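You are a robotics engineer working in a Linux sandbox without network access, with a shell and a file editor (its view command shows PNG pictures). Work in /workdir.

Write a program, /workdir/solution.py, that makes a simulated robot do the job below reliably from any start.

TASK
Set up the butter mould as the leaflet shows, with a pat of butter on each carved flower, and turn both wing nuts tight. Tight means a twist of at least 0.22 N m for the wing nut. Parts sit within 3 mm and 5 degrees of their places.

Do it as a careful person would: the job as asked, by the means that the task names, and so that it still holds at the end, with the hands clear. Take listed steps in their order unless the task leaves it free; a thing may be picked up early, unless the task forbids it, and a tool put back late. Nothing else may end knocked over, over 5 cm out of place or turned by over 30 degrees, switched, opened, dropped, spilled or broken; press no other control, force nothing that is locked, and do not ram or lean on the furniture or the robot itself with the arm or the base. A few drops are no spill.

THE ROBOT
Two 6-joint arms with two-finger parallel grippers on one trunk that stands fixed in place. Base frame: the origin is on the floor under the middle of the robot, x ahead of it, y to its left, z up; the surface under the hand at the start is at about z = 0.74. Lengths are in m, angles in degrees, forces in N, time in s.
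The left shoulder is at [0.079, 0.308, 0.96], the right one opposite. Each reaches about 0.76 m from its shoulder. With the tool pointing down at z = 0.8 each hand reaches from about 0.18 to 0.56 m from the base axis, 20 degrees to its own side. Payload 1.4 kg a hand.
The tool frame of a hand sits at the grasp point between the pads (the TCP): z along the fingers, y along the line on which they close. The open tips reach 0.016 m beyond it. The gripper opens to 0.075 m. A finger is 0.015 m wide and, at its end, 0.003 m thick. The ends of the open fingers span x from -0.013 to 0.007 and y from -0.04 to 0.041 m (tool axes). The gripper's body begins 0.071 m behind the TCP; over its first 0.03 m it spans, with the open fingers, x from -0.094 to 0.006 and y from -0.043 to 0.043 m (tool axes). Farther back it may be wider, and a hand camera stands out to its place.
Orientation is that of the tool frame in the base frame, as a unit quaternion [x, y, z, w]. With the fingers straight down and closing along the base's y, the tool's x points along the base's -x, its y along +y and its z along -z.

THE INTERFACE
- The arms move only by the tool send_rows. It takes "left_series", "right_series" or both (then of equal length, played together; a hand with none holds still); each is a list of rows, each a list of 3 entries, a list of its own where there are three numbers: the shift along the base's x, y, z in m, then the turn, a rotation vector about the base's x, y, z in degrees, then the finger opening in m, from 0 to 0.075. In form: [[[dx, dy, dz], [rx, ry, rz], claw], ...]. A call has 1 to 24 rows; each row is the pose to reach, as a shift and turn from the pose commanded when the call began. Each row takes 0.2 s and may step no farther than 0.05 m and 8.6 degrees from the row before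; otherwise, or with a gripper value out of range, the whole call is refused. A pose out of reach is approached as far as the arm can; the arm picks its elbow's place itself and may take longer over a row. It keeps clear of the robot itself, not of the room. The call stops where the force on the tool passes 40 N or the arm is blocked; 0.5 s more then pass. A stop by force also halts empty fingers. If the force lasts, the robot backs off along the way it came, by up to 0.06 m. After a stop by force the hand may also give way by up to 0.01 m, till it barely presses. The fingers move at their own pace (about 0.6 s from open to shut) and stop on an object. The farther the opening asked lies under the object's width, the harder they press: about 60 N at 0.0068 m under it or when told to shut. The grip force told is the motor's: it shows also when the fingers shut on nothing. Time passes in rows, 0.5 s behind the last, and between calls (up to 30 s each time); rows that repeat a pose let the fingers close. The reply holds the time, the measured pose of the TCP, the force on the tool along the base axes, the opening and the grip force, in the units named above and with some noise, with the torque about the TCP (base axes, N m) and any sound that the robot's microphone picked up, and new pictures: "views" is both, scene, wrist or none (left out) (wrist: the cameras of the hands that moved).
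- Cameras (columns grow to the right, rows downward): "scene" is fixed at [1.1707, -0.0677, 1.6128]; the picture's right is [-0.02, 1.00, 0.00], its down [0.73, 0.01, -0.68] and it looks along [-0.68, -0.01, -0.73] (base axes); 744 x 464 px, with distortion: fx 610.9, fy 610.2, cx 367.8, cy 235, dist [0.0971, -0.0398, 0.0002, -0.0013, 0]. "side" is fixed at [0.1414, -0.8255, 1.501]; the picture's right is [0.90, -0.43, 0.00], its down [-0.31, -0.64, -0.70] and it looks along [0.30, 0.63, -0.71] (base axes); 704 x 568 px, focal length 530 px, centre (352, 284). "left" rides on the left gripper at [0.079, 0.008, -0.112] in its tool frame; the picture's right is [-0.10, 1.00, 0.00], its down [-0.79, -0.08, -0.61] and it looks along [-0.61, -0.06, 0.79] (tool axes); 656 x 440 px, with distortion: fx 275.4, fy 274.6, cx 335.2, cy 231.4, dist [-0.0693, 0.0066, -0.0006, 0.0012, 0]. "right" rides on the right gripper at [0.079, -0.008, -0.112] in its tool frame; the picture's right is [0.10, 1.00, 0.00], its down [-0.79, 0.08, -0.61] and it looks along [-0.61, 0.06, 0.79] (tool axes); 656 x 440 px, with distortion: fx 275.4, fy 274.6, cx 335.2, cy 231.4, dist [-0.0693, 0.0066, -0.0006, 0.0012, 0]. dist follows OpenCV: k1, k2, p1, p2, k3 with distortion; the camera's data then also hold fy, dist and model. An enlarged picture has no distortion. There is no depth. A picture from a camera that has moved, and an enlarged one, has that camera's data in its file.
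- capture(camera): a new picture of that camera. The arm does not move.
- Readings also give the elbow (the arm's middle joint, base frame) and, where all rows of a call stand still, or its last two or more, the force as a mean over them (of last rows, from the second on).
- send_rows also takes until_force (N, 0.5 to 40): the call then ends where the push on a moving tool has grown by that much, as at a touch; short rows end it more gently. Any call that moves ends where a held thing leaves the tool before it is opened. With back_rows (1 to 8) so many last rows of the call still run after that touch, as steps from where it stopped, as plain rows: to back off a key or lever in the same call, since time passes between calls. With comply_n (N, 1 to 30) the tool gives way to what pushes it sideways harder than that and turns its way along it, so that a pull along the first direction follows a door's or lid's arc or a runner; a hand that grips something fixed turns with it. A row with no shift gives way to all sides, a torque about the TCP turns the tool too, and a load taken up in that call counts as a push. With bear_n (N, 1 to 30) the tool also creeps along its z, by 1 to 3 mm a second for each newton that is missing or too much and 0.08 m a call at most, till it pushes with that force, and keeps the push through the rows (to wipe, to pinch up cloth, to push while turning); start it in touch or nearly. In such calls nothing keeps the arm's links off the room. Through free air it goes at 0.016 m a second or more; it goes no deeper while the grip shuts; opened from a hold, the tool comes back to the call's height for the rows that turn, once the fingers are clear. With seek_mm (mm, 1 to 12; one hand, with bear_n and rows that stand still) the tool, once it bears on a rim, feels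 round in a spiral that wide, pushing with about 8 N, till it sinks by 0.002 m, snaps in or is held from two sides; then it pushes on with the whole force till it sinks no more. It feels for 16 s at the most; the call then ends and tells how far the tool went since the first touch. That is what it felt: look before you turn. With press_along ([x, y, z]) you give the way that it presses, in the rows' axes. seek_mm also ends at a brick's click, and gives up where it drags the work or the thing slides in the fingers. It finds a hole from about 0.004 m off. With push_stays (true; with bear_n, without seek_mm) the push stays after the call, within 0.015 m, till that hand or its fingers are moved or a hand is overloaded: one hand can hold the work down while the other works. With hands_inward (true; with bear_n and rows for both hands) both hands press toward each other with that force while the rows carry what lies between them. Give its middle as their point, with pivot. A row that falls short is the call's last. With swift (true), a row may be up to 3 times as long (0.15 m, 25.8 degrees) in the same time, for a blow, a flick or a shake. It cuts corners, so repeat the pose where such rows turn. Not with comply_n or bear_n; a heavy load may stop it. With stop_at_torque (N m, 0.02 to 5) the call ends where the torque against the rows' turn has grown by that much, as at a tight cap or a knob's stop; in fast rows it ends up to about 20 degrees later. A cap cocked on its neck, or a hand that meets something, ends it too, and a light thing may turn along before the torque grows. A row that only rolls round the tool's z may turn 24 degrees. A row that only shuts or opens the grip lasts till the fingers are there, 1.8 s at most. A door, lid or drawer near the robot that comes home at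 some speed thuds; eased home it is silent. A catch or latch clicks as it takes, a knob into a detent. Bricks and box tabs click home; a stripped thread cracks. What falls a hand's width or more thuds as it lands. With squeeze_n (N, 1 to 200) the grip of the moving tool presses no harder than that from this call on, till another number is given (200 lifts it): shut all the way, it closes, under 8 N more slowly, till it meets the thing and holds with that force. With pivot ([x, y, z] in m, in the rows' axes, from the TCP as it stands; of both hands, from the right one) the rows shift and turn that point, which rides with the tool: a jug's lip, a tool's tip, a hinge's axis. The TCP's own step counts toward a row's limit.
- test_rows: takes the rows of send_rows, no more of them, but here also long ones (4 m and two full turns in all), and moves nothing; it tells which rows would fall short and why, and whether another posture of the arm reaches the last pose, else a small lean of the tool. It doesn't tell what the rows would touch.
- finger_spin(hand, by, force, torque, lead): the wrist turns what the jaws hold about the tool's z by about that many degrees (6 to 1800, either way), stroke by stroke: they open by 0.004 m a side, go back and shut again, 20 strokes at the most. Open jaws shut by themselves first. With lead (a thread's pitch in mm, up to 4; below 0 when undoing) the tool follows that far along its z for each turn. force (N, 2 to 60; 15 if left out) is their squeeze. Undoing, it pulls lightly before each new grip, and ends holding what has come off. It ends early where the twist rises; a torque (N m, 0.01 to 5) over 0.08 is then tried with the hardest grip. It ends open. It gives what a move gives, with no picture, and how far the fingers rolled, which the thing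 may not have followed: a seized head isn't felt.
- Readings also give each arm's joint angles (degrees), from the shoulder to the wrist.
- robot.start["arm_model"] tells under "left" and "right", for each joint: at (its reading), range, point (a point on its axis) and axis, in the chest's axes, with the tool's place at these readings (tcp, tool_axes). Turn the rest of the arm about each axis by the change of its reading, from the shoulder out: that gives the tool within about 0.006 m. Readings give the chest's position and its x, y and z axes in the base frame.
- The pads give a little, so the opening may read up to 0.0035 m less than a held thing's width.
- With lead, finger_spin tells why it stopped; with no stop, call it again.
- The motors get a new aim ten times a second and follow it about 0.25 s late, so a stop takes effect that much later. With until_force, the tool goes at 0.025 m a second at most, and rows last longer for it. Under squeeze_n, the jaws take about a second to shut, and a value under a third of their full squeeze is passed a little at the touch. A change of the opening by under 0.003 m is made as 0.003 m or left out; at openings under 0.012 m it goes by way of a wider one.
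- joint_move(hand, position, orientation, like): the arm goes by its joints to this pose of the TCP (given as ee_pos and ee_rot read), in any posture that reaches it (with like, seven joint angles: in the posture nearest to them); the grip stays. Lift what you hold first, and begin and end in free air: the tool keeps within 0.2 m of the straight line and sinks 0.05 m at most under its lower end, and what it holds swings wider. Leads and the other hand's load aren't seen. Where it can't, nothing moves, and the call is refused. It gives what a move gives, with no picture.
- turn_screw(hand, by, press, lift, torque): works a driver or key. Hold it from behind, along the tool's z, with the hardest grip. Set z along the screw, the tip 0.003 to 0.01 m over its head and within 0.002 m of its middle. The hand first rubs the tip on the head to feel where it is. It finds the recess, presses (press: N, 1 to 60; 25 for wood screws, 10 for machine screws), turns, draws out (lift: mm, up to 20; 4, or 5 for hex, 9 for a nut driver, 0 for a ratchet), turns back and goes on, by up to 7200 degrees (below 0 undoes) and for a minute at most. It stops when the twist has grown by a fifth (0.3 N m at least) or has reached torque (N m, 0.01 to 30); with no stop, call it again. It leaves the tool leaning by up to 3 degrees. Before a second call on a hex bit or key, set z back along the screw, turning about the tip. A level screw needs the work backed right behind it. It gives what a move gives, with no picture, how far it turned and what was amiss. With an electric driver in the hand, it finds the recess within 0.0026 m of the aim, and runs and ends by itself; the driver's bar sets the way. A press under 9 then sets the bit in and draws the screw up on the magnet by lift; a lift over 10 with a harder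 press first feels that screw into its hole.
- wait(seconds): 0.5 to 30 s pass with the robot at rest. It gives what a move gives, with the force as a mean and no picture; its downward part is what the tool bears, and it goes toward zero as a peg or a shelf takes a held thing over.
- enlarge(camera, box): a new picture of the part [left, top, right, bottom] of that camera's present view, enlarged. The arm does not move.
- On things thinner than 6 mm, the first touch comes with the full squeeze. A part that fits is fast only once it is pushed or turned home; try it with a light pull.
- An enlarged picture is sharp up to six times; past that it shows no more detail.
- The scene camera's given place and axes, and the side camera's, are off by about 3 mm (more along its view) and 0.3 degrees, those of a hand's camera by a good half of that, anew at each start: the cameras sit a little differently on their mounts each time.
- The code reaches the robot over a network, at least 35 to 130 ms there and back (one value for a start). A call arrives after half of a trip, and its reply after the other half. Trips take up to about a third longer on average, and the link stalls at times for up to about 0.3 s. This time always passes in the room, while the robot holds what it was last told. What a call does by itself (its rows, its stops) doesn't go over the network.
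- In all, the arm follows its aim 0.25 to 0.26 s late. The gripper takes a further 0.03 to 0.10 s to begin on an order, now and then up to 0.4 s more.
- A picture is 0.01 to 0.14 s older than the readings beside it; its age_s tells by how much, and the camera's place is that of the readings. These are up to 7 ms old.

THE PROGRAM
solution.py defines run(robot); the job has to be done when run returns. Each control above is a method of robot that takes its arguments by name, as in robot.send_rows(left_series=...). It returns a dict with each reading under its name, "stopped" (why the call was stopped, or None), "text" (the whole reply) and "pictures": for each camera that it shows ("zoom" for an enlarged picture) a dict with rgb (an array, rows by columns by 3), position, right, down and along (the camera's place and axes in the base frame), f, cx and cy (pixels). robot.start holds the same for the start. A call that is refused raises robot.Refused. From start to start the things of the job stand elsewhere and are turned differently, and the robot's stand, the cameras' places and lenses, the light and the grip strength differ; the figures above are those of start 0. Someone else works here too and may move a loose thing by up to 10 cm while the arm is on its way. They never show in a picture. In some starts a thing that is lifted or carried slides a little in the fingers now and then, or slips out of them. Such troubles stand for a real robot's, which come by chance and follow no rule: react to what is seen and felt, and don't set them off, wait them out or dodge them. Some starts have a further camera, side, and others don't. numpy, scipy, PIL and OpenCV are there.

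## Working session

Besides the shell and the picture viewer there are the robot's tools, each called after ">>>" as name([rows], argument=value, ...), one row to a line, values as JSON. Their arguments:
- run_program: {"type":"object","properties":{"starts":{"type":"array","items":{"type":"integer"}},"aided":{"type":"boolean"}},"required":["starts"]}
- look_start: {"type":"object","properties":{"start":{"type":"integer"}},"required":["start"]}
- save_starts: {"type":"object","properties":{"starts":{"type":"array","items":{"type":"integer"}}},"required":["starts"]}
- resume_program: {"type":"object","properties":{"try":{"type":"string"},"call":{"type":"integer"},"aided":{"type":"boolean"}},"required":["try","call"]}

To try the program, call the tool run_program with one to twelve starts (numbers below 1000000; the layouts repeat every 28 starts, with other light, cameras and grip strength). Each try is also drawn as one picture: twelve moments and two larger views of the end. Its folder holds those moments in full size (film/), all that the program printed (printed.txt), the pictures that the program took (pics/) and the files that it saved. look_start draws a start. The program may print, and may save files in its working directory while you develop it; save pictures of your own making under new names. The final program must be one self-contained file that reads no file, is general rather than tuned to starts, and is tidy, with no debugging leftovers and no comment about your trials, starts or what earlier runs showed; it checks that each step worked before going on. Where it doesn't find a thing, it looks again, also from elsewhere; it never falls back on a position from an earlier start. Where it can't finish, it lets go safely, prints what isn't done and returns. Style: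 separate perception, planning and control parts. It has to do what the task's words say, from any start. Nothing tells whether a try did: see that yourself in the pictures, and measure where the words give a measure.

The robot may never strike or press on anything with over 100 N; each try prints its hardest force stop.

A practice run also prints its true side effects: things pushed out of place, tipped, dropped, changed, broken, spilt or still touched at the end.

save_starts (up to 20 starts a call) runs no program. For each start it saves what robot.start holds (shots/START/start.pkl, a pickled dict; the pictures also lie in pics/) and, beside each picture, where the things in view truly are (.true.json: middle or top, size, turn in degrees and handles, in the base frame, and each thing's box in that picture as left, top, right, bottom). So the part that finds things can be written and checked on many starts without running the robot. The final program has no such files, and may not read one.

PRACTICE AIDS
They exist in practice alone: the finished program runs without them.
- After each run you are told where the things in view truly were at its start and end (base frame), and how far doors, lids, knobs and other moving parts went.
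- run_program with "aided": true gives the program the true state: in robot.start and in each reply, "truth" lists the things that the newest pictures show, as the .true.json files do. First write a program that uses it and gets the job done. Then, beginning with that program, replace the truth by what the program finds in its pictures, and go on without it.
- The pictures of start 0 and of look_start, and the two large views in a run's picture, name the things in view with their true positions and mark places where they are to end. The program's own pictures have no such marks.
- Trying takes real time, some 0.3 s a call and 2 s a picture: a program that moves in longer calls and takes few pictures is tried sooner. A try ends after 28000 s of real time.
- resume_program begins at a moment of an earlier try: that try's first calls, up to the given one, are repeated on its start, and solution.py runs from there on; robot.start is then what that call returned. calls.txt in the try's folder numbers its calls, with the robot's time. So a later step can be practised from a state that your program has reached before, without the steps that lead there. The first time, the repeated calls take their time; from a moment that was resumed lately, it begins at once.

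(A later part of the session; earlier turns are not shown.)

```bash
cd /workdir; cat src/vision.py src/world.py
```

```text
from shapes import *


class View:
    """A picture with its camera. `pose` takes camera axes (right, down, along) to the base frame."""

    def __init__(self, picture):
        self.rgb = np.asarray(picture["rgb"])
        self.height, self.width = self.rgb.shape[:2]
        axes = np.column_stack([picture["right"], picture["down"], picture["along"]])
        self.pose = pose(Rotation.from_matrix(axes).as_matrix(), picture["position"])
        self.focal = np.array([picture["f"], picture.get("fy") or picture["f"]])
        self.centre = np.array([picture["cx"], picture["cy"]]) - 0.5
        dist = picture.get("dist")
        self.dist = np.zeros(5) if dist is None else np.array(dist, float)
        self.smooth = cv2.GaussianBlur(self.rgb.astype(np.float32), (0, 0), 0.7)

    def project(self, pts):
        """Pixels, depths and normalised image points of base-frame points."""
        p = (np.asarray(pts) - self.pose[:3, 3]) @ self.pose[:3, :3]
        depth = p[..., 2]
        flat = np.clip(p[..., :2] / np.maximum(depth, 0.01)[..., None], -2, 2)
        x, y = flat[..., 0], flat[..., 1]
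        k1, k2, p1, p2, k3 = self.dist
        r2 = x * x + y * y
        gain = 1 + np.minimum(r2, 3) * (k1 + np.minimum(r2, 3) * (k2 + np.minimum(r2, 3) * k3))
        bent = np.stack([x * gain + 2 * p1 * x * y + p2 * (r2 + 2 * x * x),
                         y * gain + 2 * p2 * x * y + p1 * (r2 + 2 * y * y)], -1)
        return bent * self.focal + self.centre, depth, flat

    def rays(self, pixels):
        matrix = np.array([[self.focal[0], 0, self.centre[0]], [0, self.focal[1], self.centre[1]], [0, 0, 1]])
        flat = cv2.undistortPoints(np.asarray(pixels, float).reshape(-1, 1, 2), matrix, self.dist)[:, 0]
        return np.column_stack([flat, np.ones(len(flat))]) @ self.pose[:3, :3].T

    def on_level(self, pixels, z):
        rays, eye = self.rays(pixels), self.pose[:3, 3]
        return eye + rays * ((z - eye[2]) / np.minimum(rays[:, 2], -1e-3))[:, None]

    def inside(self, pixels, margin=0):
        return ((pixels >= margin) & (pixels <= np.array([self.width, self.height]) - 1 - margin)).all(-1)

    def colours(self, pixels, image=None):
        grid = np.asarray(pixels, np.float32)
        flat = grid.reshape(-1, 2)
        count = len(flat)
        flat = np.resize(flat, (-(-max(count, 1) // 512), 512, 2)) if count else np.zeros((1, 512, 2), np.float32)
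        image = self.smooth if image is None else image
        values = cv2.remap(image, flat, None, cv2.INTER_LINEAR, borderMode=cv2.BORDER_REPLICATE)
        return values.reshape(-1, *image.shape[2:])[:count].reshape(*grid.shape[:-1], *image.shape[2:])


class Body:
    def __init__(self, shape, where):
        self.shape, self.pose = shape, where


def hand_bodies(tool, opening):
    return [Body(PALM, tool)] + [Body(f, tool @ shift(0, way * opening / 2, 0)) for f, way in zip(FINGERS, (-1, 1))]


def hidden(eye, pts, bodies, grow=0.0):
    """Which of the points have one of the bodies between them and the eye."""
    out = np.zeros(len(pts), bool)
    ways = unit(pts - eye)
    for body in bodies:
        corners = apply(body.pose, body.shape.corners)
        middle = (corners.min(0) + corners.max(0)) / 2 - eye
        radius = np.linalg.norm(corners - eye - middle, axis=1).max() + grow
        near = np.flatnonzero(~out & (middle @ middle - (ways @ middle) ** 2 < radius ** 2))
        if not len(near):
            continue
        back = inv(body.pose)
        start = apply(back, eye)
        span = apply(back, pts[near]) - start
        for planes, _ in body.shape.solids:
            gap = planes[:, :3] @ start + planes[:, 3] - grow
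            rate = span @ planes[:, :3].T
            rate[np.abs(rate) < 1e-9] = 1e-9
            t = -gap / rate
            enter = np.where(rate < 0, t, 0).max(1)
            leave = np.where(rate > 0, t, 1).min(1)
            out[near[np.maximum(enter, 0) < np.minimum(leave, 1)]] = True
    return out


def edge_points(view, body, spacing):
    """Points along the edges that face the camera, in the body's frame: point, tangent, outward way, weight, rim."""
    eye = apply(inv(body.pose), view.pose[:3, 3])
    lines = body.shape.lines
    for x, radius, low, high, weight in body.shape.rods:
        to_eye = eye[:2] - [x, 0]
        if norm(to_eye) > radius * 1.2:
            for way in (-1, 1):
                a = math.atan2(to_eye[1], to_eye[0]) + way * math.acos(radius / norm(to_eye))
                px, py = x + radius * math.cos(a), radius * math.sin(a)
                faces = [f(a + b) for b in (-0.3, 0.3) for f in (math.cos, math.sin, lambda _: 0)]
                lines = np.vstack([lines, [px, py, low, px, py, high, *faces, 0, weight]])
    a, b = lines[:, 0:3], lines[:, 3:6]
    far = np.maximum(np.linalg.norm((a + b) / 2 - eye, axis=1), 0.05)
    seen = np.linalg.norm(np.cross(b - a, unit((a + b) / 2 - eye)), axis=1) * view.focal[0] / far / spacing
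    total = np.cumsum(seen + 1e-9)
    marks = np.arange(0.5, total[-1])
    which = np.searchsorted(total, marks)
    part = (total[which] - marks) / (seen[which] + 1e-9)
    lines = lines[which]
    pts = lines[:, 0:3] + (lines[:, 3:6] - lines[:, 0:3]) * part[:, None]
    tangent, face1, face2 = unit(lines[:, 3:6] - lines[:, 0:3]), lines[:, 6:9], lines[:, 9:12]
    sight = unit(eye - pts)
    facing = np.sort(np.column_stack([(face1 * sight).sum(1), (face2 * sight).sum(1)]), axis=1)
    rim = facing[:, 0] < 0
    outward = unit(face1 + face2)
    across = unit(np.cross(tangent, sight))
    across *= np.sign((across * outward).sum(1) + 1e-9)[:, None]
    inset = (face1 + face2) / (1 + (face1 * face2).sum(1))[:, None]
    pts = pts + lines[:, 12:13] * (np.where(rim[:, None], across, outward) - inset)
    keep = (facing[:, 1] > 0.03) & (rim | (facing[:, 0] > 0.12))
    lift = inset * (lines[:, 12:13] + 0.3 * MM)
    return dict(local=pts[keep], tangent=tangent[keep], across=across[keep], lift=lift[keep], weight=lines[keep, 13],
                rim=rim[keep], line=which[keep], part=part[keep])


def visible_edges(view, body, scene, hands=(), spacing=5.0):
    """The body's edge points that this view shows, with their pixels and the pixel normals."""
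    e = edge_points(view, body, spacing)
    pts = apply(body.pose, e["local"])
    pixel, depth, _ = view.project(pts)
    keep = view.inside(pixel, 3) & (depth > 0.03)
    eye = view.pose[:3, 3]
    lifted = apply(body.pose, e["local"] + e["lift"])
    keep[keep] = ~hidden(eye, lifted[keep], [body] + [b for b in scene if b is not body])
    keep[keep] = ~hidden(eye, lifted[keep], hands, 1.5 * MM)
    e = {k: v[keep] for k, v in e.items()}
    pts, pixel = pts[keep], pixel[keep]
    along = unit(view.project(pts + e["tangent"] @ body.pose[:3, :3].T * 0.2 * MM)[0] - pixel)
    normal = along[:, ::-1] * [1, -1]
    outward = view.project(pts + e["across"] @ body.pose[:3, :3].T * 0.2 * MM)[0] - pixel
    e.update(pixel=pixel, normal=normal * np.sign((normal * outward).sum(1) + 1e-12)[:, None])
    return e


CHANNELS = np.array([[0.33, 0.34, 0.33], [1.0, 0.0, -1.0], [0.5, -1.0, 0.5]], np.float32).T


def find_edges(view, e, reach):
    """Colour steps across each edge point: their offsets along the normal (px) and their strengths."""
    steps = np.arange(-reach - 2, reach + 3, dtype=float)
    normal = e["normal"]
    grid = e["pixel"][:, None] + normal[:, None] * steps[:, None]
    side = normal[:, None, ::-1] * [1.3, -1.3]
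    profile = (view.colours(grid) + view.colours(grid + side) + view.colours(grid - side)) @ CHANNELS / 3
    change = profile[:, 2:] - profile[:, :-2]
    size = np.linalg.norm(change, axis=2)
    before, here, after = size[:, :-2], size[:, 1:-1], size[:, 2:]
    peak = (here > before) & (here >= after)
    offset = steps[2:-2] + 0.5 * (before - after) / np.minimum(before - 2 * here + after, -1e-6) * peak
    strength = here / (profile[:, 2:-2, 0] + 30)
    strength = np.clip((strength - 0.025) / (strength + 0.12), 0, 1) * peak
    return offset, strength


def pull_rows(view, pts, normal, pivot):
    """How each point's pixel moves along its normal for a shift and a turn about the pivot."""
    _, depth, flat = view.project(pts)
    g = normal * view.focal / depth[:, None]
    g = np.column_stack([g, -(g * flat).sum(1)]) @ view.pose[:3, :3].T
    return np.hstack([g, np.cross(pts - pivot, g)])


def match(offset, strength, shifted, blur):
    """Soft choice among the steps near where the model now lies: residual (px) and trust."""
    gap = offset - shifted[:, None]
    w = strength * np.exp(-0.5 * (gap / blur) ** 2)
    total = w.sum(1)
    return (w * gap).sum(1) / (total + 1e-9), total / (total + 0.08)


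class Mover:
    """A view or a body whose pose is being adjusted, by a shift and a turn about a pivot."""

    def __init__(self, thing, pivot):
        self.thing, self.first, self.pivot = thing, thing.pose.copy(), np.array(pivot)
        self.state = np.zeros(6)
        self.sign = -1 if isinstance(thing, View) else 1

    def set(self, state):
        self.state = state
        self.thing.pose = pose(exp_rot(state[3:]), self.pivot + state[:3]) @ shift(*-self.pivot) @ self.first


def spread(shifts_mm, turns_deg, rot=np.eye(3)):
    """A 6 x 6 covariance from standard deviations along the axes of rot."""
    axes = np.kron(np.eye(2), rot)
    sigma = np.concatenate([np.broadcast_to(shifts_mm, 3) * MM, np.broadcast_to(turns_deg, 3) * DEG])
    return axes @ np.diag(sigma ** 2) @ axes.T


def edge_maps(view, radius):
    """For each of 8 directions, how near each pixel is to an edge of that direction (at half size)."""
    if not hasattr(view, "maps"):
        image = view.smooth @ CHANNELS
        gx, gy = (cv2.Sobel(image, cv2.CV_32F, a, 1 - a, ksize=3) / 4 for a in (1, 0))
        xx, yy, xy = (gx * gx).sum(2), (gy * gy).sum(2), (gx * gy).sum(2)
        strength = np.sqrt(xx + yy) / (image[..., 0] + 30)
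        strength = np.clip((strength - 0.04) / (strength + 0.15), 0, 1)
        angle = np.arctan2(2 * xy, xx - yy)
        pool = np.ones((2, 2), np.uint8)
        view.maps = {0: [cv2.dilate(strength * np.clip(2 * np.cos(angle - k * np.float32(np.pi / 4)) - 1, 0, 1),
                                    pool, anchor=(0, 0))[::2, ::2] for k in range(8)]}
    if radius not in view.maps:
        disc = cv2.getStructuringElement(cv2.MORPH_ELLIPSE, (2 * (radius // 3) + 1,) * 2)
        planes = [cv2.GaussianBlur(cv2.dilate(m, disc), (0, 0), radius / 4) for m in view.maps[0]]
        view.maps[radius] = np.stack([m - 0.6 * cv2.blur(m, (4 * radius + 9,) * 2) for m in planes])
    return view.maps[radius]


def search(views, bodies, mover, cov, scene=(), hands=(), tries=1500):
    """Coarse pose by sampling the prior and narrowing down on the samples that lay edges on edges."""
    sets = []
    for view in views:
        found = [(b, visible_edges(view, b, scene, hands, 5.0)) for b in bodies]
        pts = np.vstack([apply(b.pose, e["local"]) for b, e in found])
        pick = np.linspace(0, len(pts) - 1, min(len(pts), 260)).astype(int)
        pixel, normal, weight = (np.concatenate([e[k] for _, e in found])[pick] for k in ("pixel", "normal", "weight"))
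        rows = [pull_rows(view, pts[pick], np.tile(a, (len(pick), 1)), mover.pivot) * mover.sign for a in np.eye(2)]
        bins = np.round(np.arctan2(normal[:, 1], normal[:, 0]) * 8 / np.pi).astype(int) % 8
        sets.append((view, pixel, rows, bins, weight))
    count = sum(s[4].sum() for s in sets)
    if count < 6:
        return
    rng = np.random.default_rng(0)
    root = np.linalg.cholesky(cov + np.eye(6) * 1e-12)
    reach = max(np.sqrt(np.median(((r @ root) ** 2).sum(1))) for s in sets for r in s[2] if len(r))
    draws, width = rng.normal(size=(tries, 6)) * 1.2, 0.45
    draws[0] = 0
    while True:
        radius = next((r for r in (2, 4, 8) if r >= reach * width * 0.9), 14)
        steps, score = draws @ root.T, -0.004 * (draws ** 2).sum(1)
        for view, pixel, rows, bins, weight in sets:
            maps = edge_maps(view, radius)
            u, v = (np.clip((pixel[:, k] + steps @ rows[k].T + 0.5) / 2, 0, maps.shape[2 - k] - 1).astype(int)
                    for k in (0, 1))
            score += maps[bins, v, u] @ weight / count
        best = draws[np.argsort(-score)[:30]]
        if reach * width < 1.0:
            break
        draws = np.vstack([best, np.repeat(best, 20, 0) + rng.normal(size=(600, 6)) * width])
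        width *= 0.62
    mover.set(mover.state + root @ best[0])


def fit(views, bodies, movers, cov, scene=(), hands=(), blurs=(3.0, 1.6, 1.0), spacing=5.0):
    """Adjusts the movers till the bodies' edges lie on the pictures' edges. Returns the covariance that is left."""
    slot = {id(m.thing): (m, np.arange(6 * i, 6 * i + 6)) for i, m in enumerate(movers)}
    info = prior = np.linalg.inv(cov + np.eye(len(cov)) * 1e-12)
    for blur in blurs:
        sets = []
        for view in views:
            for body in bodies:
                e = visible_edges(view, body, scene, hands, spacing)
                if len(e["pixel"]):
                    sets.append((view, body, e, *find_edges(view, e, int(3 * blur) + 1)))
        for _ in range(4):
            info, pull = prior.copy(), -prior @ np.concatenate([m.state for m in movers])
            for view, body, e, offset, strength in sets:
                pts = apply(body.pose, e["local"])
                shifted = ((view.project(pts)[0] - e["pixel"]) * e["normal"]).sum(1)
                residual, trust = match(offset, strength, shifted, blur)
                used = [slot[key] for key in (id(view), id(body)) if key in slot]
                rows = np.hstack([m.sign * pull_rows(view, pts, e["normal"], m.pivot + m.state[:3]) for m, _ in used])
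                at = np.concatenate([columns for _, columns in used])
                w = trust * e["weight"] / (blur * 1.2) ** 2
                info[np.ix_(at, at)] += rows.T @ (rows * w[:, None])
                pull[at] += rows.T @ (w * residual)
            step = np.linalg.solve(info, pull)
            for m, columns in slot.values():
                m.set(m.state + step[columns])
    return np.linalg.inv(info)


def support(view, body, scene=(), hands=()):
    """The share of the body's visible outline that lies on an edge in the picture, and how many points that is of."""
    e = visible_edges(view, body, scene, hands, 3.0)
    weight = e["weight"] * np.where(e["rim"], 1, 0.3)
    if weight.sum() < 1:
        return 0.0, 0.0
    offset, strength = find_edges(view, e, 3)
    hit = np.minimum((strength * np.exp(-0.5 * (offset / 1.0) ** 2)).max(1) / 0.3, 1)
    return float(hit @ weight / weight.sum()), float(weight.sum())
from scipy.linalg import block_diag
from vision import *
from kin import *

TABLE = 0.74


def nudged(m, twist):
    """The pose m shifted and turned in its own axes."""
    return m @ pose(exp_rot(twist[3:]), twist[:3])


def carried(rot, lever):
    """Takes a shift and turn given in the axes rot to base axes, about a point that lies `lever` further on."""
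    return np.block([[rot, np.cross(rot.T, lever).T], [np.zeros((3, 3)), rot]])


def locate_by_fingers(view, opening):
    """The pose of a hand's camera in the tool frame, from the outline of the fingers, and its covariance."""
    fingers = hand_bodies(np.eye(4), opening)[1:]
    mover = Mover(view, view.pose[:3, 3])
    prior = spread(1.6, 0.15)
    search([view], fingers, mover, prior, tries=600)
    left = fit([view], fingers, [mover], prior, blurs=(2.0, 1.2, 0.8), spacing=2.0)
    axes = np.kron(np.eye(2), view.pose[:3, :3])
    return view.pose, axes.T @ left @ axes + spread(0.2, 0.02)


class FixedCamera:
    """The scene or side camera, with the correction to its given pose."""

    def __init__(self, name, picture):
        self.name, self.view = name, View(picture)
        self.pose = self.view.pose
        self.prior = spread((3, 3, 6), 0.35)

    def box_round(self, points, least=130):
        """The part of the picture to enlarge for these points, or None if they are out of view."""
        self.view.pose = self.pose
        pixels, size = self.view.project(points)[0], np.array([self.view.width, self.view.height])
        if not self.view.inside(pixels).any():
            return None
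        half = size / size[0] * min(max(((np.ptp(pixels, axis=0) + 16) / size * size[0]).max(), least), size[0]) / 2
        middle = np.clip((pixels.min(0) + pixels.max(0)) / 2, half, size - half)
        return [int(v) for v in (*(middle - half), *(middle + half))]

    def correct(self, step):
        self.pose = nudged(self.pose, step)


class Hand:
    """Where a hand truly is: its readings, and what the pictures have shown to be wrong with them."""

    OFFSET, JOINTS, TOOL, SLACK, MOUNT = slice(0, 6), slice(0, 22), slice(22, 28), slice(28, 34), slice(34, 40)
    USUAL = np.array([0, 35, 70, 60, 0, 0]) * DEG
    PLAY = np.array([0.2, 0.12, 0.15, 0.25, 0.35, 0.35]) * DEG

    def __init__(self, name, start):
        self.name = name
        model = start["arm_model"][name]
        self.kin = Kinematics(model, np.array(start["chest position"]))
        self.error = np.zeros(40)
        self.take_reading(start)
        view = View(start["pictures"][name])
        view.pose = inv(self.kin.frames(self.kin.from_reading(model["at"]))[2]) @ view.pose
        self.given_mount, mount_cov = locate_by_fingers(view, self.width)
        sigmas = np.array([1, 2.5, 2.5, 3, 3, 3] + [0.1, 0.15, 0.5, 1] + [1.2] * 6 + [0.7] * 6) * DEG
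        self.prior = block_diag(np.diag(sigmas ** 2), spread(1.5, 0.3), self.slack_cov(), mount_cov)

    def take_reading(self, reply):
        self.reading = pose(Rotation.from_quat(reply[self.name + "_ee_rot"]).as_matrix(), reply[self.name + "_ee_pos"])
        self.joints = self.kin.from_reading(reply[self.name + "_joint angles"])
        self.width = reply[self.name + "_width"]
        self.force = np.array(reply[self.name + "_force"])
        self.torque = np.array(reply[self.name + "_ft_torque"])

    def weight_torques(self, q):
        points, axes, tool = self.kin.frames(q)
        masses = [(1.3, (points[1] + points[2]) / 2), (1.0, (points[2] + points[3]) / 2), (0.85, points[4]),
                  (0.65, apply(tool, [-0.04, 0, -0.1]))]
        moments = [sum(m * (c - points[j]) for m, c in masses[j - 1:]) for j in range(1, 5)]
        return (np.cross(moments, -9.81 * UP) * axes[1:5]).sum(1)

    def joint_terms(self, q):
        """What a joint's error is made of: an offset, sag under weight, and a trend over its range."""
        sag = np.eye(6)[:, 1:5] * self.weight_torques(q)
        return np.hstack([np.eye(6), sag, np.diag(q - self.USUAL), np.diag((q - self.USUAL) ** 2 / 2)])

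    def joint_error(self, q):
        return self.joint_terms(q) @ self.error[self.JOINTS]

    def true_tool(self, q):
        return nudged(self.kin.frames(q + self.joint_error(q))[2], self.error[self.TOOL] + self.error[self.SLACK])

    def joints_for(self, tool):
        """The joint readings at which the tool truly has this pose."""
        true = self.kin.solve(tool @ inv(nudged(np.eye(4), self.error[self.TOOL] + self.error[self.SLACK])))[0]
        return true - self.joint_error(true - self.joint_error(true - self.error[self.OFFSET]))

    @property
    def tool(self):
        return self.true_tool(self.joints) @ inv(self.kin.frames(self.joints)[2]) @ self.reading

    @property
    def mount(self):
        return nudged(self.given_mount, self.error[self.MOUNT])

    @property
    def pose(self):
        """The pose of the hand's camera."""
        return self.tool @ self.mount

    def slack_cov(self):
        rows = np.kron(np.eye(2), self.reading[:3, :3].T) @ self.kin.jacobian(self.joints) * self.PLAY
        return rows @ rows.T + spread(0.6, 0.1)

    def tool_rows(self, point):
        """How the tool shifts at this point and turns, for each term of the error."""
        tool, rows = self.tool, np.zeros((6, len(self.error)))
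        lever = point - tool[:3, 3]
        jacobian = carried(np.eye(3), lever) @ self.kin.jacobian(self.joints + self.joint_error(self.joints))
        rows[:, self.JOINTS] = jacobian @ self.joint_terms(self.joints)
        rows[:, self.TOOL] = rows[:, self.SLACK] = carried(tool[:3, :3], lever)
        return rows

    def correct(self, step):
        self.error = self.error + step

    def bodies(self):
        return hand_bodies(self.tool, self.width)


class Thing(Body):
    """A part on the table, in the mould (`base` is set) or in a hand (`holder` is set, `grip` is its pose there)."""

    def __init__(self, shape, where):
        super().__init__(shape, where)
        self.kind = shape.name
        self.holder = self.grip = self.base = None
        self.seen = (0.0, 0.0)

    @property
    def centre(self):
        return apply(self.pose, UP * self.shape.size[2] / 2)

    def correct(self, step):
        if self.holder:
            self.grip = moved(self.grip, step[:3], step[3:])
        else:
            self.pose = moved(self.pose, step[:3], step[3:])


class World:
    """A Kalman filter over the cameras' and the arms' errors and the poses of the things."""

    def __init__(self, start):
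        self.hands = {name: Hand(name, start) for name in ("left", "right")}
        self.cameras = {name: FixedCamera(name, p) for name, p in start["pictures"].items() if name not in self.hands}
        self.things, self.slots, self.cov = [], {}, np.zeros((0, 0))
        for item in (*self.hands.values(), *self.cameras.values()):
            self.reset(item, item.prior)

    def reset(self, item, cov):
        """Forgets what the filter knew of the item and gives it this covariance."""
        if item not in self.slots:
            self.slots[item] = np.arange(len(self.cov), len(self.cov) + len(cov))
            self.cov = block_diag(self.cov, cov)
        at = self.slots[item]
        self.cov[at], self.cov[:, at] = 0, 0
        self.cov[np.ix_(at, at)] = cov

    def add(self, thing, cov):
        self.things.append(thing)
        self.reset(thing, cov)
        return thing

    def of_kind(self, kind):
        return [t for t in self.things if t.kind == kind]

    def loosen(self, thing, cov):
        """The thing may have been pushed, and with it all that is built on it."""
        rows = np.zeros((len(self.cov), 6))
        for t in self.things:
            if t is thing or t.base is thing:
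                rows[self.slots[t]] = carried(np.eye(3), t.pose[:3, 3] - thing.pose[:3, 3])
        self.cov += rows @ cov @ rows.T

    def jolt(self, thing):
        """A held thing has touched something: it may have shifted between the pads, and the arm has given way."""
        at, slack = self.slots[thing], self.slots[thing.holder][Hand.SLACK]
        self.cov[np.ix_(at, at)] += spread((0.4, 0.02, 0.4), (0.05, 3 if thing.kind == "butter pat" else 0.5, 0.05))
        self.cov[np.ix_(slack, slack)] += thing.holder.slack_cov()

    def take_reading(self, reply):
        for hand in self.hands.values():
            before = hand.joints
            hand.take_reading(reply)
            travel = np.abs(hand.joints - before).max() / DEG
            keep, at = math.exp(-travel / 25), self.slots[hand][Hand.SLACK]
            hand.error[Hand.SLACK] *= keep
            self.cov[at] *= keep
            self.cov[:, at] *= keep
            self.cov[np.ix_(at, at)] += hand.slack_cov() * (1 - keep ** 2 + min(travel, 1) * 0.4 + 0.01)
        self.follow_hands()

    def follow_hands(self):
        for t in self.things:
            if t.holder:
                t.pose = t.holder.tool @ t.grip

    def rows(self, item, pivot):
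        """How the item (for a hand: its camera) shifts and turns about the pivot, for each term of the state."""
        rows = np.zeros((6, len(self.cov)))
        at, lever = self.slots[item], pivot - item.pose[:3, 3]
        if isinstance(item, Hand):
            rows[:, at] = item.tool_rows(pivot)
            rows[:, at[Hand.MOUNT]] = carried(item.pose[:3, :3], lever)
        elif isinstance(item, FixedCamera):
            rows[:, at] = carried(item.pose[:3, :3], lever)
        elif item.holder:
            rows[:, self.slots[item.holder]] = item.holder.tool_rows(pivot)
            rows[:, at] = carried(item.holder.tool[:3, :3], lever)
        else:
            rows[:, at] = carried(np.eye(3), lever)
        return rows

    def doubt(self, item, other):
        """Covariance of the item's pose relative to the other's, about the item's origin."""
        rows = self.rows(item, item.pose[:3, 3]) - self.rows(other, item.pose[:3, 3])
        return rows @ self.cov @ rows.T

    def take(self, thing, hand, grip, cov):
        thing.holder, thing.grip, thing.base = hand, grip, None
        self.reset(thing, cov)
        self.follow_hands()

    def put(self, thing, where, cov, beside=None):
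        """The thing stands free at this pose, known as well as cov says, relative to `beside` if that is given."""
        thing.holder = thing.grip = None
        thing.pose, thing.shape = where, SHAPES[thing.kind]
        self.reset(thing, cov)
        if beside:
            rows, at = self.rows(beside, where[:3, 3]), self.slots[thing]
            shared = rows @ self.cov
            self.cov[at] += shared
            self.cov[:, at] += shared.T
            self.cov[np.ix_(at, at)] += shared @ rows.T

    def observe(self, view, camera, things=None):
        """Fits the things to a picture of this camera and updates the filter. Each thing's `seen` tells how it fits."""
        view.pose = camera.pose
        scene = self.things
        hands = {hand: hand.bodies() for hand in self.hands.values()}
        covers = sum(hands.values(), [])
        shown = []
        for t in scene if things is None else things:
            t.seen = (0.0, 0.0)
            if len(visible_edges(view, t, scene, covers)["pixel"]) >= 10:
                shown.append(t)
        if not shown:
            return
        pivot = camera.tool[:3, 3] if isinstance(camera, Hand) else view.pose[:3, 3]
        movers = [Mover(view, pivot)] + [Mover(t, t.pose[:3, 3]) for t in shown]
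        rows = np.vstack([self.rows(item, m.pivot) for item, m in zip([camera] + shown, movers)])
        prior = rows @ self.cov @ rows.T + np.kron(np.eye(len(movers)), spread(0.03, 0.01))
        self.find_roughly(view, camera, movers, prior, [Mover(b, pivot) for b in hands.get(camera, [])], covers)
        left = fit([view], shown, movers, prior, scene, covers)
        for t in shown:
            t.seen = support(view, t, scene, covers)
        good = [t for t in shown if t.seen[0] > 0.55]
        if len(good) < len(shown):
            left = fit([view], good, movers, prior, scene, covers, blurs=(1.3, 1.0))
        found = np.concatenate([m.state for m in movers])
        fitted = view.pose
        for m in movers[1:]:
            m.set(np.zeros(6))
        gain = np.linalg.solve(prior, rows @ self.cov).T
        step = gain @ found
        self.cov = self.cov - gain @ (prior - left) @ gain.T
        self.cov = (self.cov + self.cov.T) / 2
        for item, at in self.slots.items():
            item.correct(step[at])
        if isinstance(camera, Hand):
            rest = inv(camera.tool) @ fitted @ inv(camera.mount)
            camera.error[Hand.SLACK] += np.concatenate([rest[:3, 3], log_rot(rest[:3, :3])])
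        self.follow_hands()

    def find_roughly(self, view, camera, movers, prior, riders, covers):
        """Brings the camera, then each thing, within the fit's reach, where the filter is less sure than that."""
        def blur(i, cov):
            pts = apply(movers[i].thing.pose, movers[i].thing.shape.corners[::3])
            pts = pts[view.project(pts)[1] > 0.03]
            rows = np.vstack([pull_rows(view, pts, np.tile(a, (len(pts), 1)), movers[i].pivot) for a in np.eye(2)])
            return math.sqrt(np.median(((rows @ cov) * rows).sum(1))) if len(pts) else 0.0

        def settle(i):
            """Takes mover i as known: the others follow as far as they are bound to it."""
            nonlocal prior
            at = np.arange(6 * i, 6 * i + 6)
            gain = np.linalg.solve(prior[np.ix_(at, at)] + np.eye(6) * 1e-10, prior[at]).T
            step = (gain @ (movers[i].state - expected[i])).reshape(-1, 6)
            prior = prior - gain @ prior[at]
            for j in waiting:
                expected[j] += step[j]
                movers[j].set(expected[j].copy())

        def own(i):
            return prior[6 * i:6 * i + 6, 6 * i:6 * i + 6]

        expected = np.zeros((len(movers), 6))
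        waiting = sorted(range(1, len(movers)), key=lambda i: -norm(movers[i].thing.shape.size))
        given = prior - prior[:, :6] @ np.linalg.solve(prior[:6, :6], prior[:6])
        steady = [i for i in waiting if movers[i].thing.holder is not camera
                  and np.trace(given[6 * i:6 * i + 3, 6 * i:6 * i + 3]) < (6 * MM) ** 2]
        if steady:
            i = max(steady, key=lambda i: norm(movers[i].thing.shape.size) / norm(movers[i].pivot - view.pose[:3, 3]))
            cov = self.doubt(movers[i].thing, camera)
            if blur(i, cov) > 2.0:
                about = carried(np.eye(3), movers[0].pivot - movers[i].pivot)
                search([view], [movers[j].thing for j in steady], movers[0], 1.5 * about @ cov @ about.T, self.things, covers)
                for m in riders:
                    m.set(movers[0].state)
            held = [j for j in waiting if j not in steady]
            waiting, rest = held, waiting
            settle(0)
            waiting = rest
        while waiting:
            i = waiting.pop(0)
            thing = movers[i].thing
            cov = own(i) if steady else self.doubt(thing, camera)
            if blur(i, cov) > 2.5:
                search([view], [thing], movers[i], cov, self.things, covers, tries=1000)
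                settle(i)
```

```bash
cd /workdir; cat src/planning.py
```

```text
from world import *

# ---------------------------------------------------------------- planning

OPEN, STUD = 0.075, 0.118
WING_TIP = 16.4 * MM
LYING = pose(rot_x(math.pi / 2), UP * 9 * MM)
NUT_RESTS = [(LYING, 1.0)] + [(pose(rot_x(a * DEG), UP * 9 * MM * math.sin(a * DEG)), a / 40) for a in (0, 12, 26)]
PAD = np.array([-1, 0, 9]) * MM
TIP = np.array([(6.5, 16.4), (-7.5, 16.4), (-13, 8), (-17, 3)]) * MM


def raised(m, height):
    return moved(m, UP * height)


def between(a, b, part):
    d, turn = pose_gap(a, b)
    return moved(a, d * part, turn * part)


def box_dots(xs, ys, zs, spacing):
    grid = np.stack(np.meshgrid(*(np.linspace(a, b, int((b - a) / spacing) + 2) for a, b in (xs, ys, zs))), -1).reshape(-1, 3)
    return grid[((grid == grid.min(0)) | (grid == grid.max(0))).any(1)]


class HandCloud:
    """Points on the gripper and its camera, in the tool frame."""

    def __init__(self):
        back = np.insert(np.vstack([TIP / MM, FINGER_BACK[5:]]), 1, 0, axis=1)
        thick = np.interp(-back[:, 2], -FINGER_FRONT[:, 2], FINGER_FRONT[:, 1])
        lines = (back, back + np.outer(thick, [0, 1, 0]), FINGER_FRONT, FINGER_FRONT * [1, 0, 1])
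        finger = np.vstack([dots(line, 4)[dots(line, 4)[:, 2] > -4] for line in lines] + [dots(line, 10) for line in lines])
        body = np.vstack([box_dots((-94, 7), (-50, 50), (-105, -58), 15), box_dots((-74, -14), (-30, 30), (-190, -105), 22),
                          box_dots((74, 100), (-22, 22), (-135, -106), 15), dots([(-14, 0, -130), (74, 0, -125)], 12)])
        self.points = np.vstack([finger * [1, -1, 1], finger, body]) * MM
        self.side = np.outer(np.repeat([-0.5, 0.5, 0], [len(finger), len(finger), len(body)]), [0, 1, 0])
        self.tip = self.points[:, 2] > -5 * MM
        self.body = body * MM
        self.hull = self.at(OPEN)[ConvexHull(self.at(OPEN)).vertices]

    def at(self, opening):
        return self.points + self.side * np.asarray(opening)[..., None, None]


CLOUD = HandCloud()


def pinch(x, y, low, heading, lean):
    """The tool pose with the pads over (x, y) and the lowest point of the fingers at the height `low`."""
    rot = tool_rot(heading, lean)
    pad = rot @ PAD
    return pose(rot, (x - pad[0], y - pad[1], low + (TIP @ [math.sin(lean), math.cos(lean)]).max()))


class Grasps:
    """The ways to hold a kind of part: tool poses in the part's frame, widths and costs."""

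    def __init__(self, shape, rows):
        def spares_part(tool):
            body = apply(tool, CLOUD.body) - UP * shape.size[2] / 2
            return (np.abs(body) - shape.size / 2).max(1).min() > 6 * MM

        rows = [row for row in rows if spares_part(row[0])]
        self.tools, self.widths, self.costs = (np.array(column) for column in zip(*rows))
        self.for_lying = (shape.name == "wing nut") & (self.tools[:, 2, 2] > -0.999)

    def costs_at(self, places):
        return np.where(self.for_lying == lies(places)[:, None], self.costs, np.inf)


def flat_grasps(low, sides, leans=range(-30, 51, 10)):
    """Grasps on a pair of faces. Each side is a heading (degrees), a width and places along the faces (mm), with costs."""
    return [(pinch(*rot_z(heading * DEG)[:2, 0] * along * MM, low * MM, heading * DEG, lean * DEG), width * MM,
             cost + ((lean - 8) / 38) ** 2)
            for first, width, places in sides for heading in (first, first + 180)
            for along, cost in places for lean in leans]


def nut_grasps():
    """By the tips of the wings when it lies, and from above when it stands."""
    return [(inv(LYING) @ pinch(0, -WING_TIP, 0, heading * DEG, lean * DEG), 46 * MM, 0.4 * (lean == -30))
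            for heading in (-90, 90) for lean in (-30, -20, -10, 0, 15, 30, 40, 48)] + [
        (pinch(0, 0, 8 * MM, heading * DEG, 0), 46 * MM, 0.0) for heading in (-90, 90)]


def lies(place):
    return np.abs(place[..., 2, 2]) < 0.7


def at_rest(place):
    """The pose in which a part that is let go about there rests on the table; a lying nut is taken as level."""
    if not lies(place):
        return pose(rot_z(yaw_of(place)), (*place[:2, 3], TABLE))
    return pose(rot_z(math.atan2(place[0, 2], -place[1, 2])), (*place[:2, 3], TABLE)) @ LYING


def stance(thing):
    """The pose of a part that its grasps refer to."""
    return at_rest(thing.pose) if thing.kind == "wing nut" else thing.pose


GRASPS = {kind: Grasps(SHAPES[kind], rows) for kind, rows in {
    "carved plate": flat_grasps(1.5, [(0, 46, [(0, 0), (-12, 0.3), (-20, 1.2)]), (90, 66, [(0, 0.8), (-11, 1.4)])],
                                (*range(-30, 41, 10), 47)),
    "butter pat": flat_grasps(17, [(0, 44, [(0, 0)]), (90, 64, [(0, 1.2)])]),
    "pressing block": flat_grasps(13, [(heading, 20.4, [(0, 0.2 * (heading % 90 > 0))]) for heading in range(0, 180, 15)]),
    "long side": flat_grasps(35, [(0, 10, [(-19, 0.1), (21, 0), (-36, 0.6), (38, 0.4)])]),
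    "cross board": flat_grasps(33, [(0, 10, [(-2, 0), (-7, 0.3)])]),
    "press bar": flat_grasps(2, [(0, 28, [(0, 0), (25, 0.3), (-25, 0.5)])]),
    "wing nut": nut_grasps()}.items()}



class Floor:
    """The table seen from above, in cells: where a part may be put down, and how high unknown things stand."""

    CELL, CORNER, SIZE = 2 * MM, np.array([-0.1, -0.9]), (550, 900)

    def __init__(self):
        self.usable = np.zeros(self.SIZE, bool)
        self.heights = np.full(self.SIZE, TABLE, np.float32)
        self.paint(self.heights, [(x, y) for x in (-0.1, 0.125) for y in (-0.4, 0.4)], 0.91)

    @classmethod
    def cells(cls, pts):
        at = np.rint((np.asarray(pts)[..., :2] - cls.CORNER) / cls.CELL).astype(int)
        return np.clip(at[..., 0], 0, cls.SIZE[0] - 1), np.clip(at[..., 1], 0, cls.SIZE[1] - 1)

    @classmethod
    def paint(cls, image, pts, value):
        cv2.fillConvexPoly(image, cv2.convexHull(np.column_stack(cls.cells(pts)[::-1]).astype(np.int32)), float(value))


class Relief:
    """How high everything stands on each cell, grown sideways by 2, 6 and 16 mm."""

    def __init__(self, floor, bodies):
        layer = np.zeros(Floor.SIZE, np.float32)
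        for pts in sorted((apply(b.pose, c) for b in bodies for _, c in b.shape.solids), key=lambda c: c[:, 2].max()):
            Floor.paint(layer, pts, pts[:, 2].max())
        self.floor, self.heights = floor, np.maximum(layer, floor.heights)
        self.grown = np.stack([cv2.dilate(self.heights, cv2.getStructuringElement(cv2.MORPH_ELLIPSE, (k, k)))
                               for k in (3, 7, 17)])

    def above(self, pts, level):
        return pts[..., 2] - self.grown[(level, *Floor.cells(pts))]

    def crowding(self, tools, openings):
        """Cost of having the hand at these poses: infinite where it would touch, raised where it comes close."""
        pts = CLOUD.at(openings) @ tools[:, :3, :3].transpose(0, 2, 1) + tools[:, None, :3, 3]
        level, margin = np.where(CLOUD.tip, 0, 1), np.where(CLOUD.tip, -0.5 * MM, 3 * MM)
        touches = (self.above(pts, level) < margin).any(1)
        return np.where(touches, np.inf, 0.6 * (self.above(pts, level + 1) < margin).any(1))

    def room(self, reserved=()):
        """Each cell's distance from the nearest one on which nothing may be put."""
        free = (self.floor.usable & (self.heights < TABLE + 3 * MM)).astype(np.uint8)
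        for pts in reserved:
            Floor.paint(free, pts, 0)
        return cv2.distanceTransform(free, cv2.DIST_L2, 5) * Floor.CELL


def squeeze_cost(value, least, easy):
    return np.where(value < least, np.inf, 2 * np.clip((easy - value) / (easy - least), 0, None) ** 2)


def reach_cost(hand, tools):
    """How hard these tool poses are for the arm: infinite out of reach or with the hand in the table."""
    q, spare = hand.kin.solve(tools)
    q = q - hand.error[Hand.OFFSET]
    room = np.minimum(q - hand.kin.low, hand.kin.high - q)[..., [0, 1, 3, 4, 5]].min(-1)
    room = np.minimum(room, hand.kin.high[2] - q[..., 2] - 15 * DEG)
    lowest = (tools[..., 2, :3] @ CLOUD.hull.T).min(-1) + tools[..., 2, 3]
    cost = squeeze_cost(spare, 2 * MM, 45 * MM) + squeeze_cost(room, 4 * DEG, 22 * DEG)
    return np.where(lowest > TABLE - 1 * MM, cost, np.inf)


def footprint(shape, where, margin=0.0):
    half = shape.size[:2] / 2 + margin
    return apply(where, box_dots((-half[0], half[0]), (-half[1], half[1]), (0, 0), 0.012))


class Move:
    """One pick and place. `tool` is the grasp in the part's frame; `goal` is None for a place on the table."""

    def __init__(self, cost, thing, hand, tool, width, place, goal):
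        self.cost, self.thing, self.hand, self.tool = cost, thing, hand, tool
        self.width, self.place, self.goal = width, place, goal


class Planner:
    REGRASP = 2.5

    def __init__(self, world, floor):
        self.world, self.floor = world, floor
        self.hands = list(world.hands.values())
        self.reserved = []

    def relief(self, *without):
        return Relief(self.floor, [t for t in self.world.things if t not in without and not t.holder])

    def spots(self, thing, relief):
        """Resting poses on free table, and their costs."""
        room = relief.room(self.reserved)
        grid = np.mgrid[0.2:0.6:0.02, -0.6:0.6:0.02].reshape(2, -1).T
        space = room[Floor.cells(grid)] - min(norm(thing.shape.size[:2]) / 2, 0.045)
        chosen = []
        for hand in self.hands:
            cost = squeeze_cost(space, 0.012, 0.06) + ((np.linalg.norm(grid - hand.kin.foot[:2], axis=1) - 0.33) / 0.2) ** 2
            for _ in range(14):
                best = np.argmin(cost)
                if cost[best] < np.inf:
                    chosen.append((grid[best], squeeze_cost(space[best], 0.012, 0.06)))
                    cost[np.linalg.norm(grid - grid[best], axis=1) < 0.045] = np.inf
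        nut = thing.kind == "wing nut"
        found = [(pose(rot_z(yaw * DEG), (*at, TABLE)) @ rest, cost + extra + norm(at - thing.pose[:2, 3]))
                 for at, cost in chosen for yaw in range(0, 360 if nut else 180, 20)
                 for rest, extra in (NUT_RESTS if nut else [(np.eye(4), 0)])]
        found = [row for row in found if nut or room[Floor.cells(footprint(thing.shape, row[0]))].min() > 0.015]
        return np.array([p for p, _ in found]).reshape(-1, 4, 4), np.array([c for _, c in found])

    def route(self, thing, goals, goal_costs=0.0, aside=False, regrasp=True, barred=()):
        """The first move of the cheapest way to one of the goals, by way of the table where need be or if `aside`."""
        grasps, relief = GRASPS[thing.kind], self.relief(thing)

        def reach(places, lift=0.0):
            tools = places[:, None] @ grasps.tools
            return np.array([reach_cost(hand, tools + shift(0, 0, lift) - np.eye(4)) for hand in self.hands])

        def crowding(place, slack):
            return relief.crowding(place @ grasps.tools, np.minimum(grasps.widths + slack, OPEN))

        start = stance(thing)
        here = reach(start[None]) + crowding(start, 16 * MM) + grasps.costs_at(start[None])
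        for hand, tool in barred:
            here[self.hands.index(hand), 0, np.abs(grasps.tools - tool).max((1, 2)) < 1e-6] = np.inf
        places, count = np.array(goals), len(goals)
        cost = np.maximum(reach(places), reach(places, 0.04)) + [crowding(p, 6 * MM) for p in places] + goal_costs
        stay = np.zeros(count)
        if regrasp and (aside or (here + cost).min() > self.REGRASP):
            spots, spot_costs = self.spots(thing, relief)
            places, cost = np.vstack([places, spots]), np.hstack([cost, reach(spots)])
            stay = np.concatenate([stay, spot_costs + self.REGRASP])
        checked, final = set(range(count)), np.arange(len(places)) < count
        picking = grasps.costs_at(places)
        while True:
            onward = [np.where(final, 0.0, np.inf)]
            for _ in range(2):
                held = (cost + onward[-1][:, None]).min(1, keepdims=True)
                onward.append(np.where(final, 0.0, (cost + picking + held).min((0, 2)) + stay))
            total = here + cost + np.where(final & aside, np.inf, onward[2])[:, None]
            if total.min() == np.inf:
                return None
            h, p, g = np.unravel_index(np.argmin(total), total.shape)
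            then = np.argmin((cost[:, p:p + 1] + picking[p] + cost).min((0, 2)) + onward[1])
            if p < count or {p, then} <= checked:
                return Move(total.min(), thing, self.hands[h], grasps.tools[g], grasps.widths[g], places[p],
                            p if p < count else None)
            for spot in {p, then} - checked:
                cost[:, spot] += crowding(places[spot], 16 * MM)
                checked.add(spot)

    def path(self, hand, goal, opening):
        """Tool poses that lead to the goal: up, over what is in the way, and down."""
        relief, start = self.relief(), hand.tool
        cloud = np.vstack([CLOUD.at(max(opening, hand.width))[::2]]
                          + [apply(t.grip, t.shape.rim) for t in self.world.things if t.holder is hand])
        best = (-np.inf, None)
        for tuck in (0.0, 0.12):
            for level in TABLE + np.array([0.025, 0.05, 0.08, 0.11, 0.14, 0.18]):
                ends = [raised(m, max(0.0, level - apply(m, cloud)[:, 2].min())) for m in (start, goal)]
                a, b = (hand.joints_for(m) for m in ends)
                middle = hand.true_tool((a + b) / 2)
                inward = unit((hand.kin.foot - middle[:3, 3]) * [1, 1, 0]) * tuck
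                middle = moved(middle, inward + UP * max(0.0, level - apply(middle, cloud)[:, 2].min()))
                c = hand.joints_for(middle)
                steps = [np.linspace(p, q, int(np.abs(q - p).max() / (3 * DEG)) + 2) for p, q in ((a, c), (c, b))]
                gap = min(relief.above(apply(hand.true_tool(q), cloud), 2).min() for q in np.vstack(steps))
                if gap > best[0] + 2 * MM:
                    best = (gap, [ends[0], middle, ends[1]])
                if gap > 0.018:
                    return best[1]
        return best[1]

    def loose(self):
        return [t for t in self.world.things if t.kind in ("carved plate", "pressing block", "press bar", "wing nut")]

    def lying_on(self, base, where):
        """The loose parts that would be in the way of the base at this pose."""
        def gap(thing):
            pts = apply(inv(where) @ thing.pose, thing.shape.rim)
            return (np.abs(pts[:, :2]) - base.shape.size[:2] / 2).max(1).min()

        return [t for t in self.loose() if gap(t) < 0.025]

    def site(self, base):
        """Where the base is best worked on."""
        room = self.relief(base, *self.loose()).room()
        outline = footprint(base.shape, np.eye(4))
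        best = (np.inf, base.pose)
        for yaw in np.arange(30, 151, 10) * DEG:
            for x, y in np.mgrid[0.29:0.5:0.015, -0.18:0.21:0.015].reshape(2, -1).T:
                cost = ((x - 0.35) / 0.055) ** 2 + ((y - 0.01) / 0.07) ** 2 + ((yaw - math.pi / 2) / 0.4) ** 2
                if cost < best[0]:
                    where = pose(rot_z(yaw_of(base.pose) + wrap(yaw - yaw_of(base.pose), math.pi)), (x, y, TABLE))
                    cost += squeeze_cost(room[Floor.cells(apply(where, outline))].min(), 0.012, 0.05)
                    cost += sum({"wing nut": 0.1, "press bar": 1.5}.get(t.kind, 0.7) for t in self.lying_on(base, where))
                    best = min(best, (cost, where), key=lambda row: row[0])
        return best[1]

    def carry_base(self, base, site):
        """For each hand its tool poses on a stud at both ends of the base's way, and how high the base must be lifted."""
        relief = self.relief(base)
        turns = [(heading * DEG, lean * DEG) for lean in range(0, 51, 10) for heading in range(-180, 180, 10)]
        upright = np.array([pinch(0, 0, 0.062, *turn) for turn in turns])
        headings, leans = np.array(turns).T
        best = (np.inf, None)
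        for where in (site, site @ pose(rot_z(math.pi))):
            turn = wrap(yaw_of(where) - yaw_of(base.pose))
            twist = wrap(headings - headings[:, None] - turn) ** 2 + np.where(leans == leans[:, None], 0, np.inf)
            for ways in ((-1, 1), (1, -1)):
                total, tools = turn ** 2, {}
                for hand, way in zip(self.hands, ways):
                    ends = [upright + shift(*apply(m, [way * STUD, 0, 0])) - np.eye(4) for m in (base.pose, where)]
                    costs = [reach_cost(hand, e) + relief.crowding(e, np.full(len(e), 0.045))
                             + wrap(headings - math.atan2(*(e[0, :3, 3] - hand.kin.foot)[1::-1])) ** 2 for e in ends]
                    both = costs[0][:, None] + costs[1] + twist + (leans - 0.4) ** 2
                    i, j = np.unravel_index(np.argmin(both), both.shape)
                    total, tools[hand] = total + both[i, j], (ends[0][i], ends[1][j])
                for part in (0, 0.5, 1):
                    if self.apart({hand: between(*ends, part) for hand, ends in tools.items()}) < 0.035:
                        total = np.inf
                best = min(best, (total, tools, where), key=lambda row: row[0])
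        if best[1] is None:
            return None
        swept = np.vstack([footprint(base.shape, between(base.pose, best[2], part)) for part in np.linspace(0, 1, 20)])
        highest = relief.grown[(1, *Floor.cells(swept))].max() - TABLE
        return best[1], best[2], highest + 0.015 if highest > 2 * MM else 0.0

    def apart(self, tools):
        """The gap between the two arms with their tools at these poses."""
        clouds = []
        for hand, tool in tools.items():
            joints = hand.kin.frames(hand.joints_for(tool))[0]
            links = dots(joints[2:5], 0.03)
            clouds.append((np.vstack([apply(tool, CLOUD.at(OPEN)[::4]), links]), len(links)))
        (a, a_links), (b, b_links) = clouds
        gaps = np.linalg.norm(a[:, None] - b, axis=2)
        gaps[-a_links:] -= 0.04
        gaps[:, -b_links:] -= 0.04
        return gaps.min()
```

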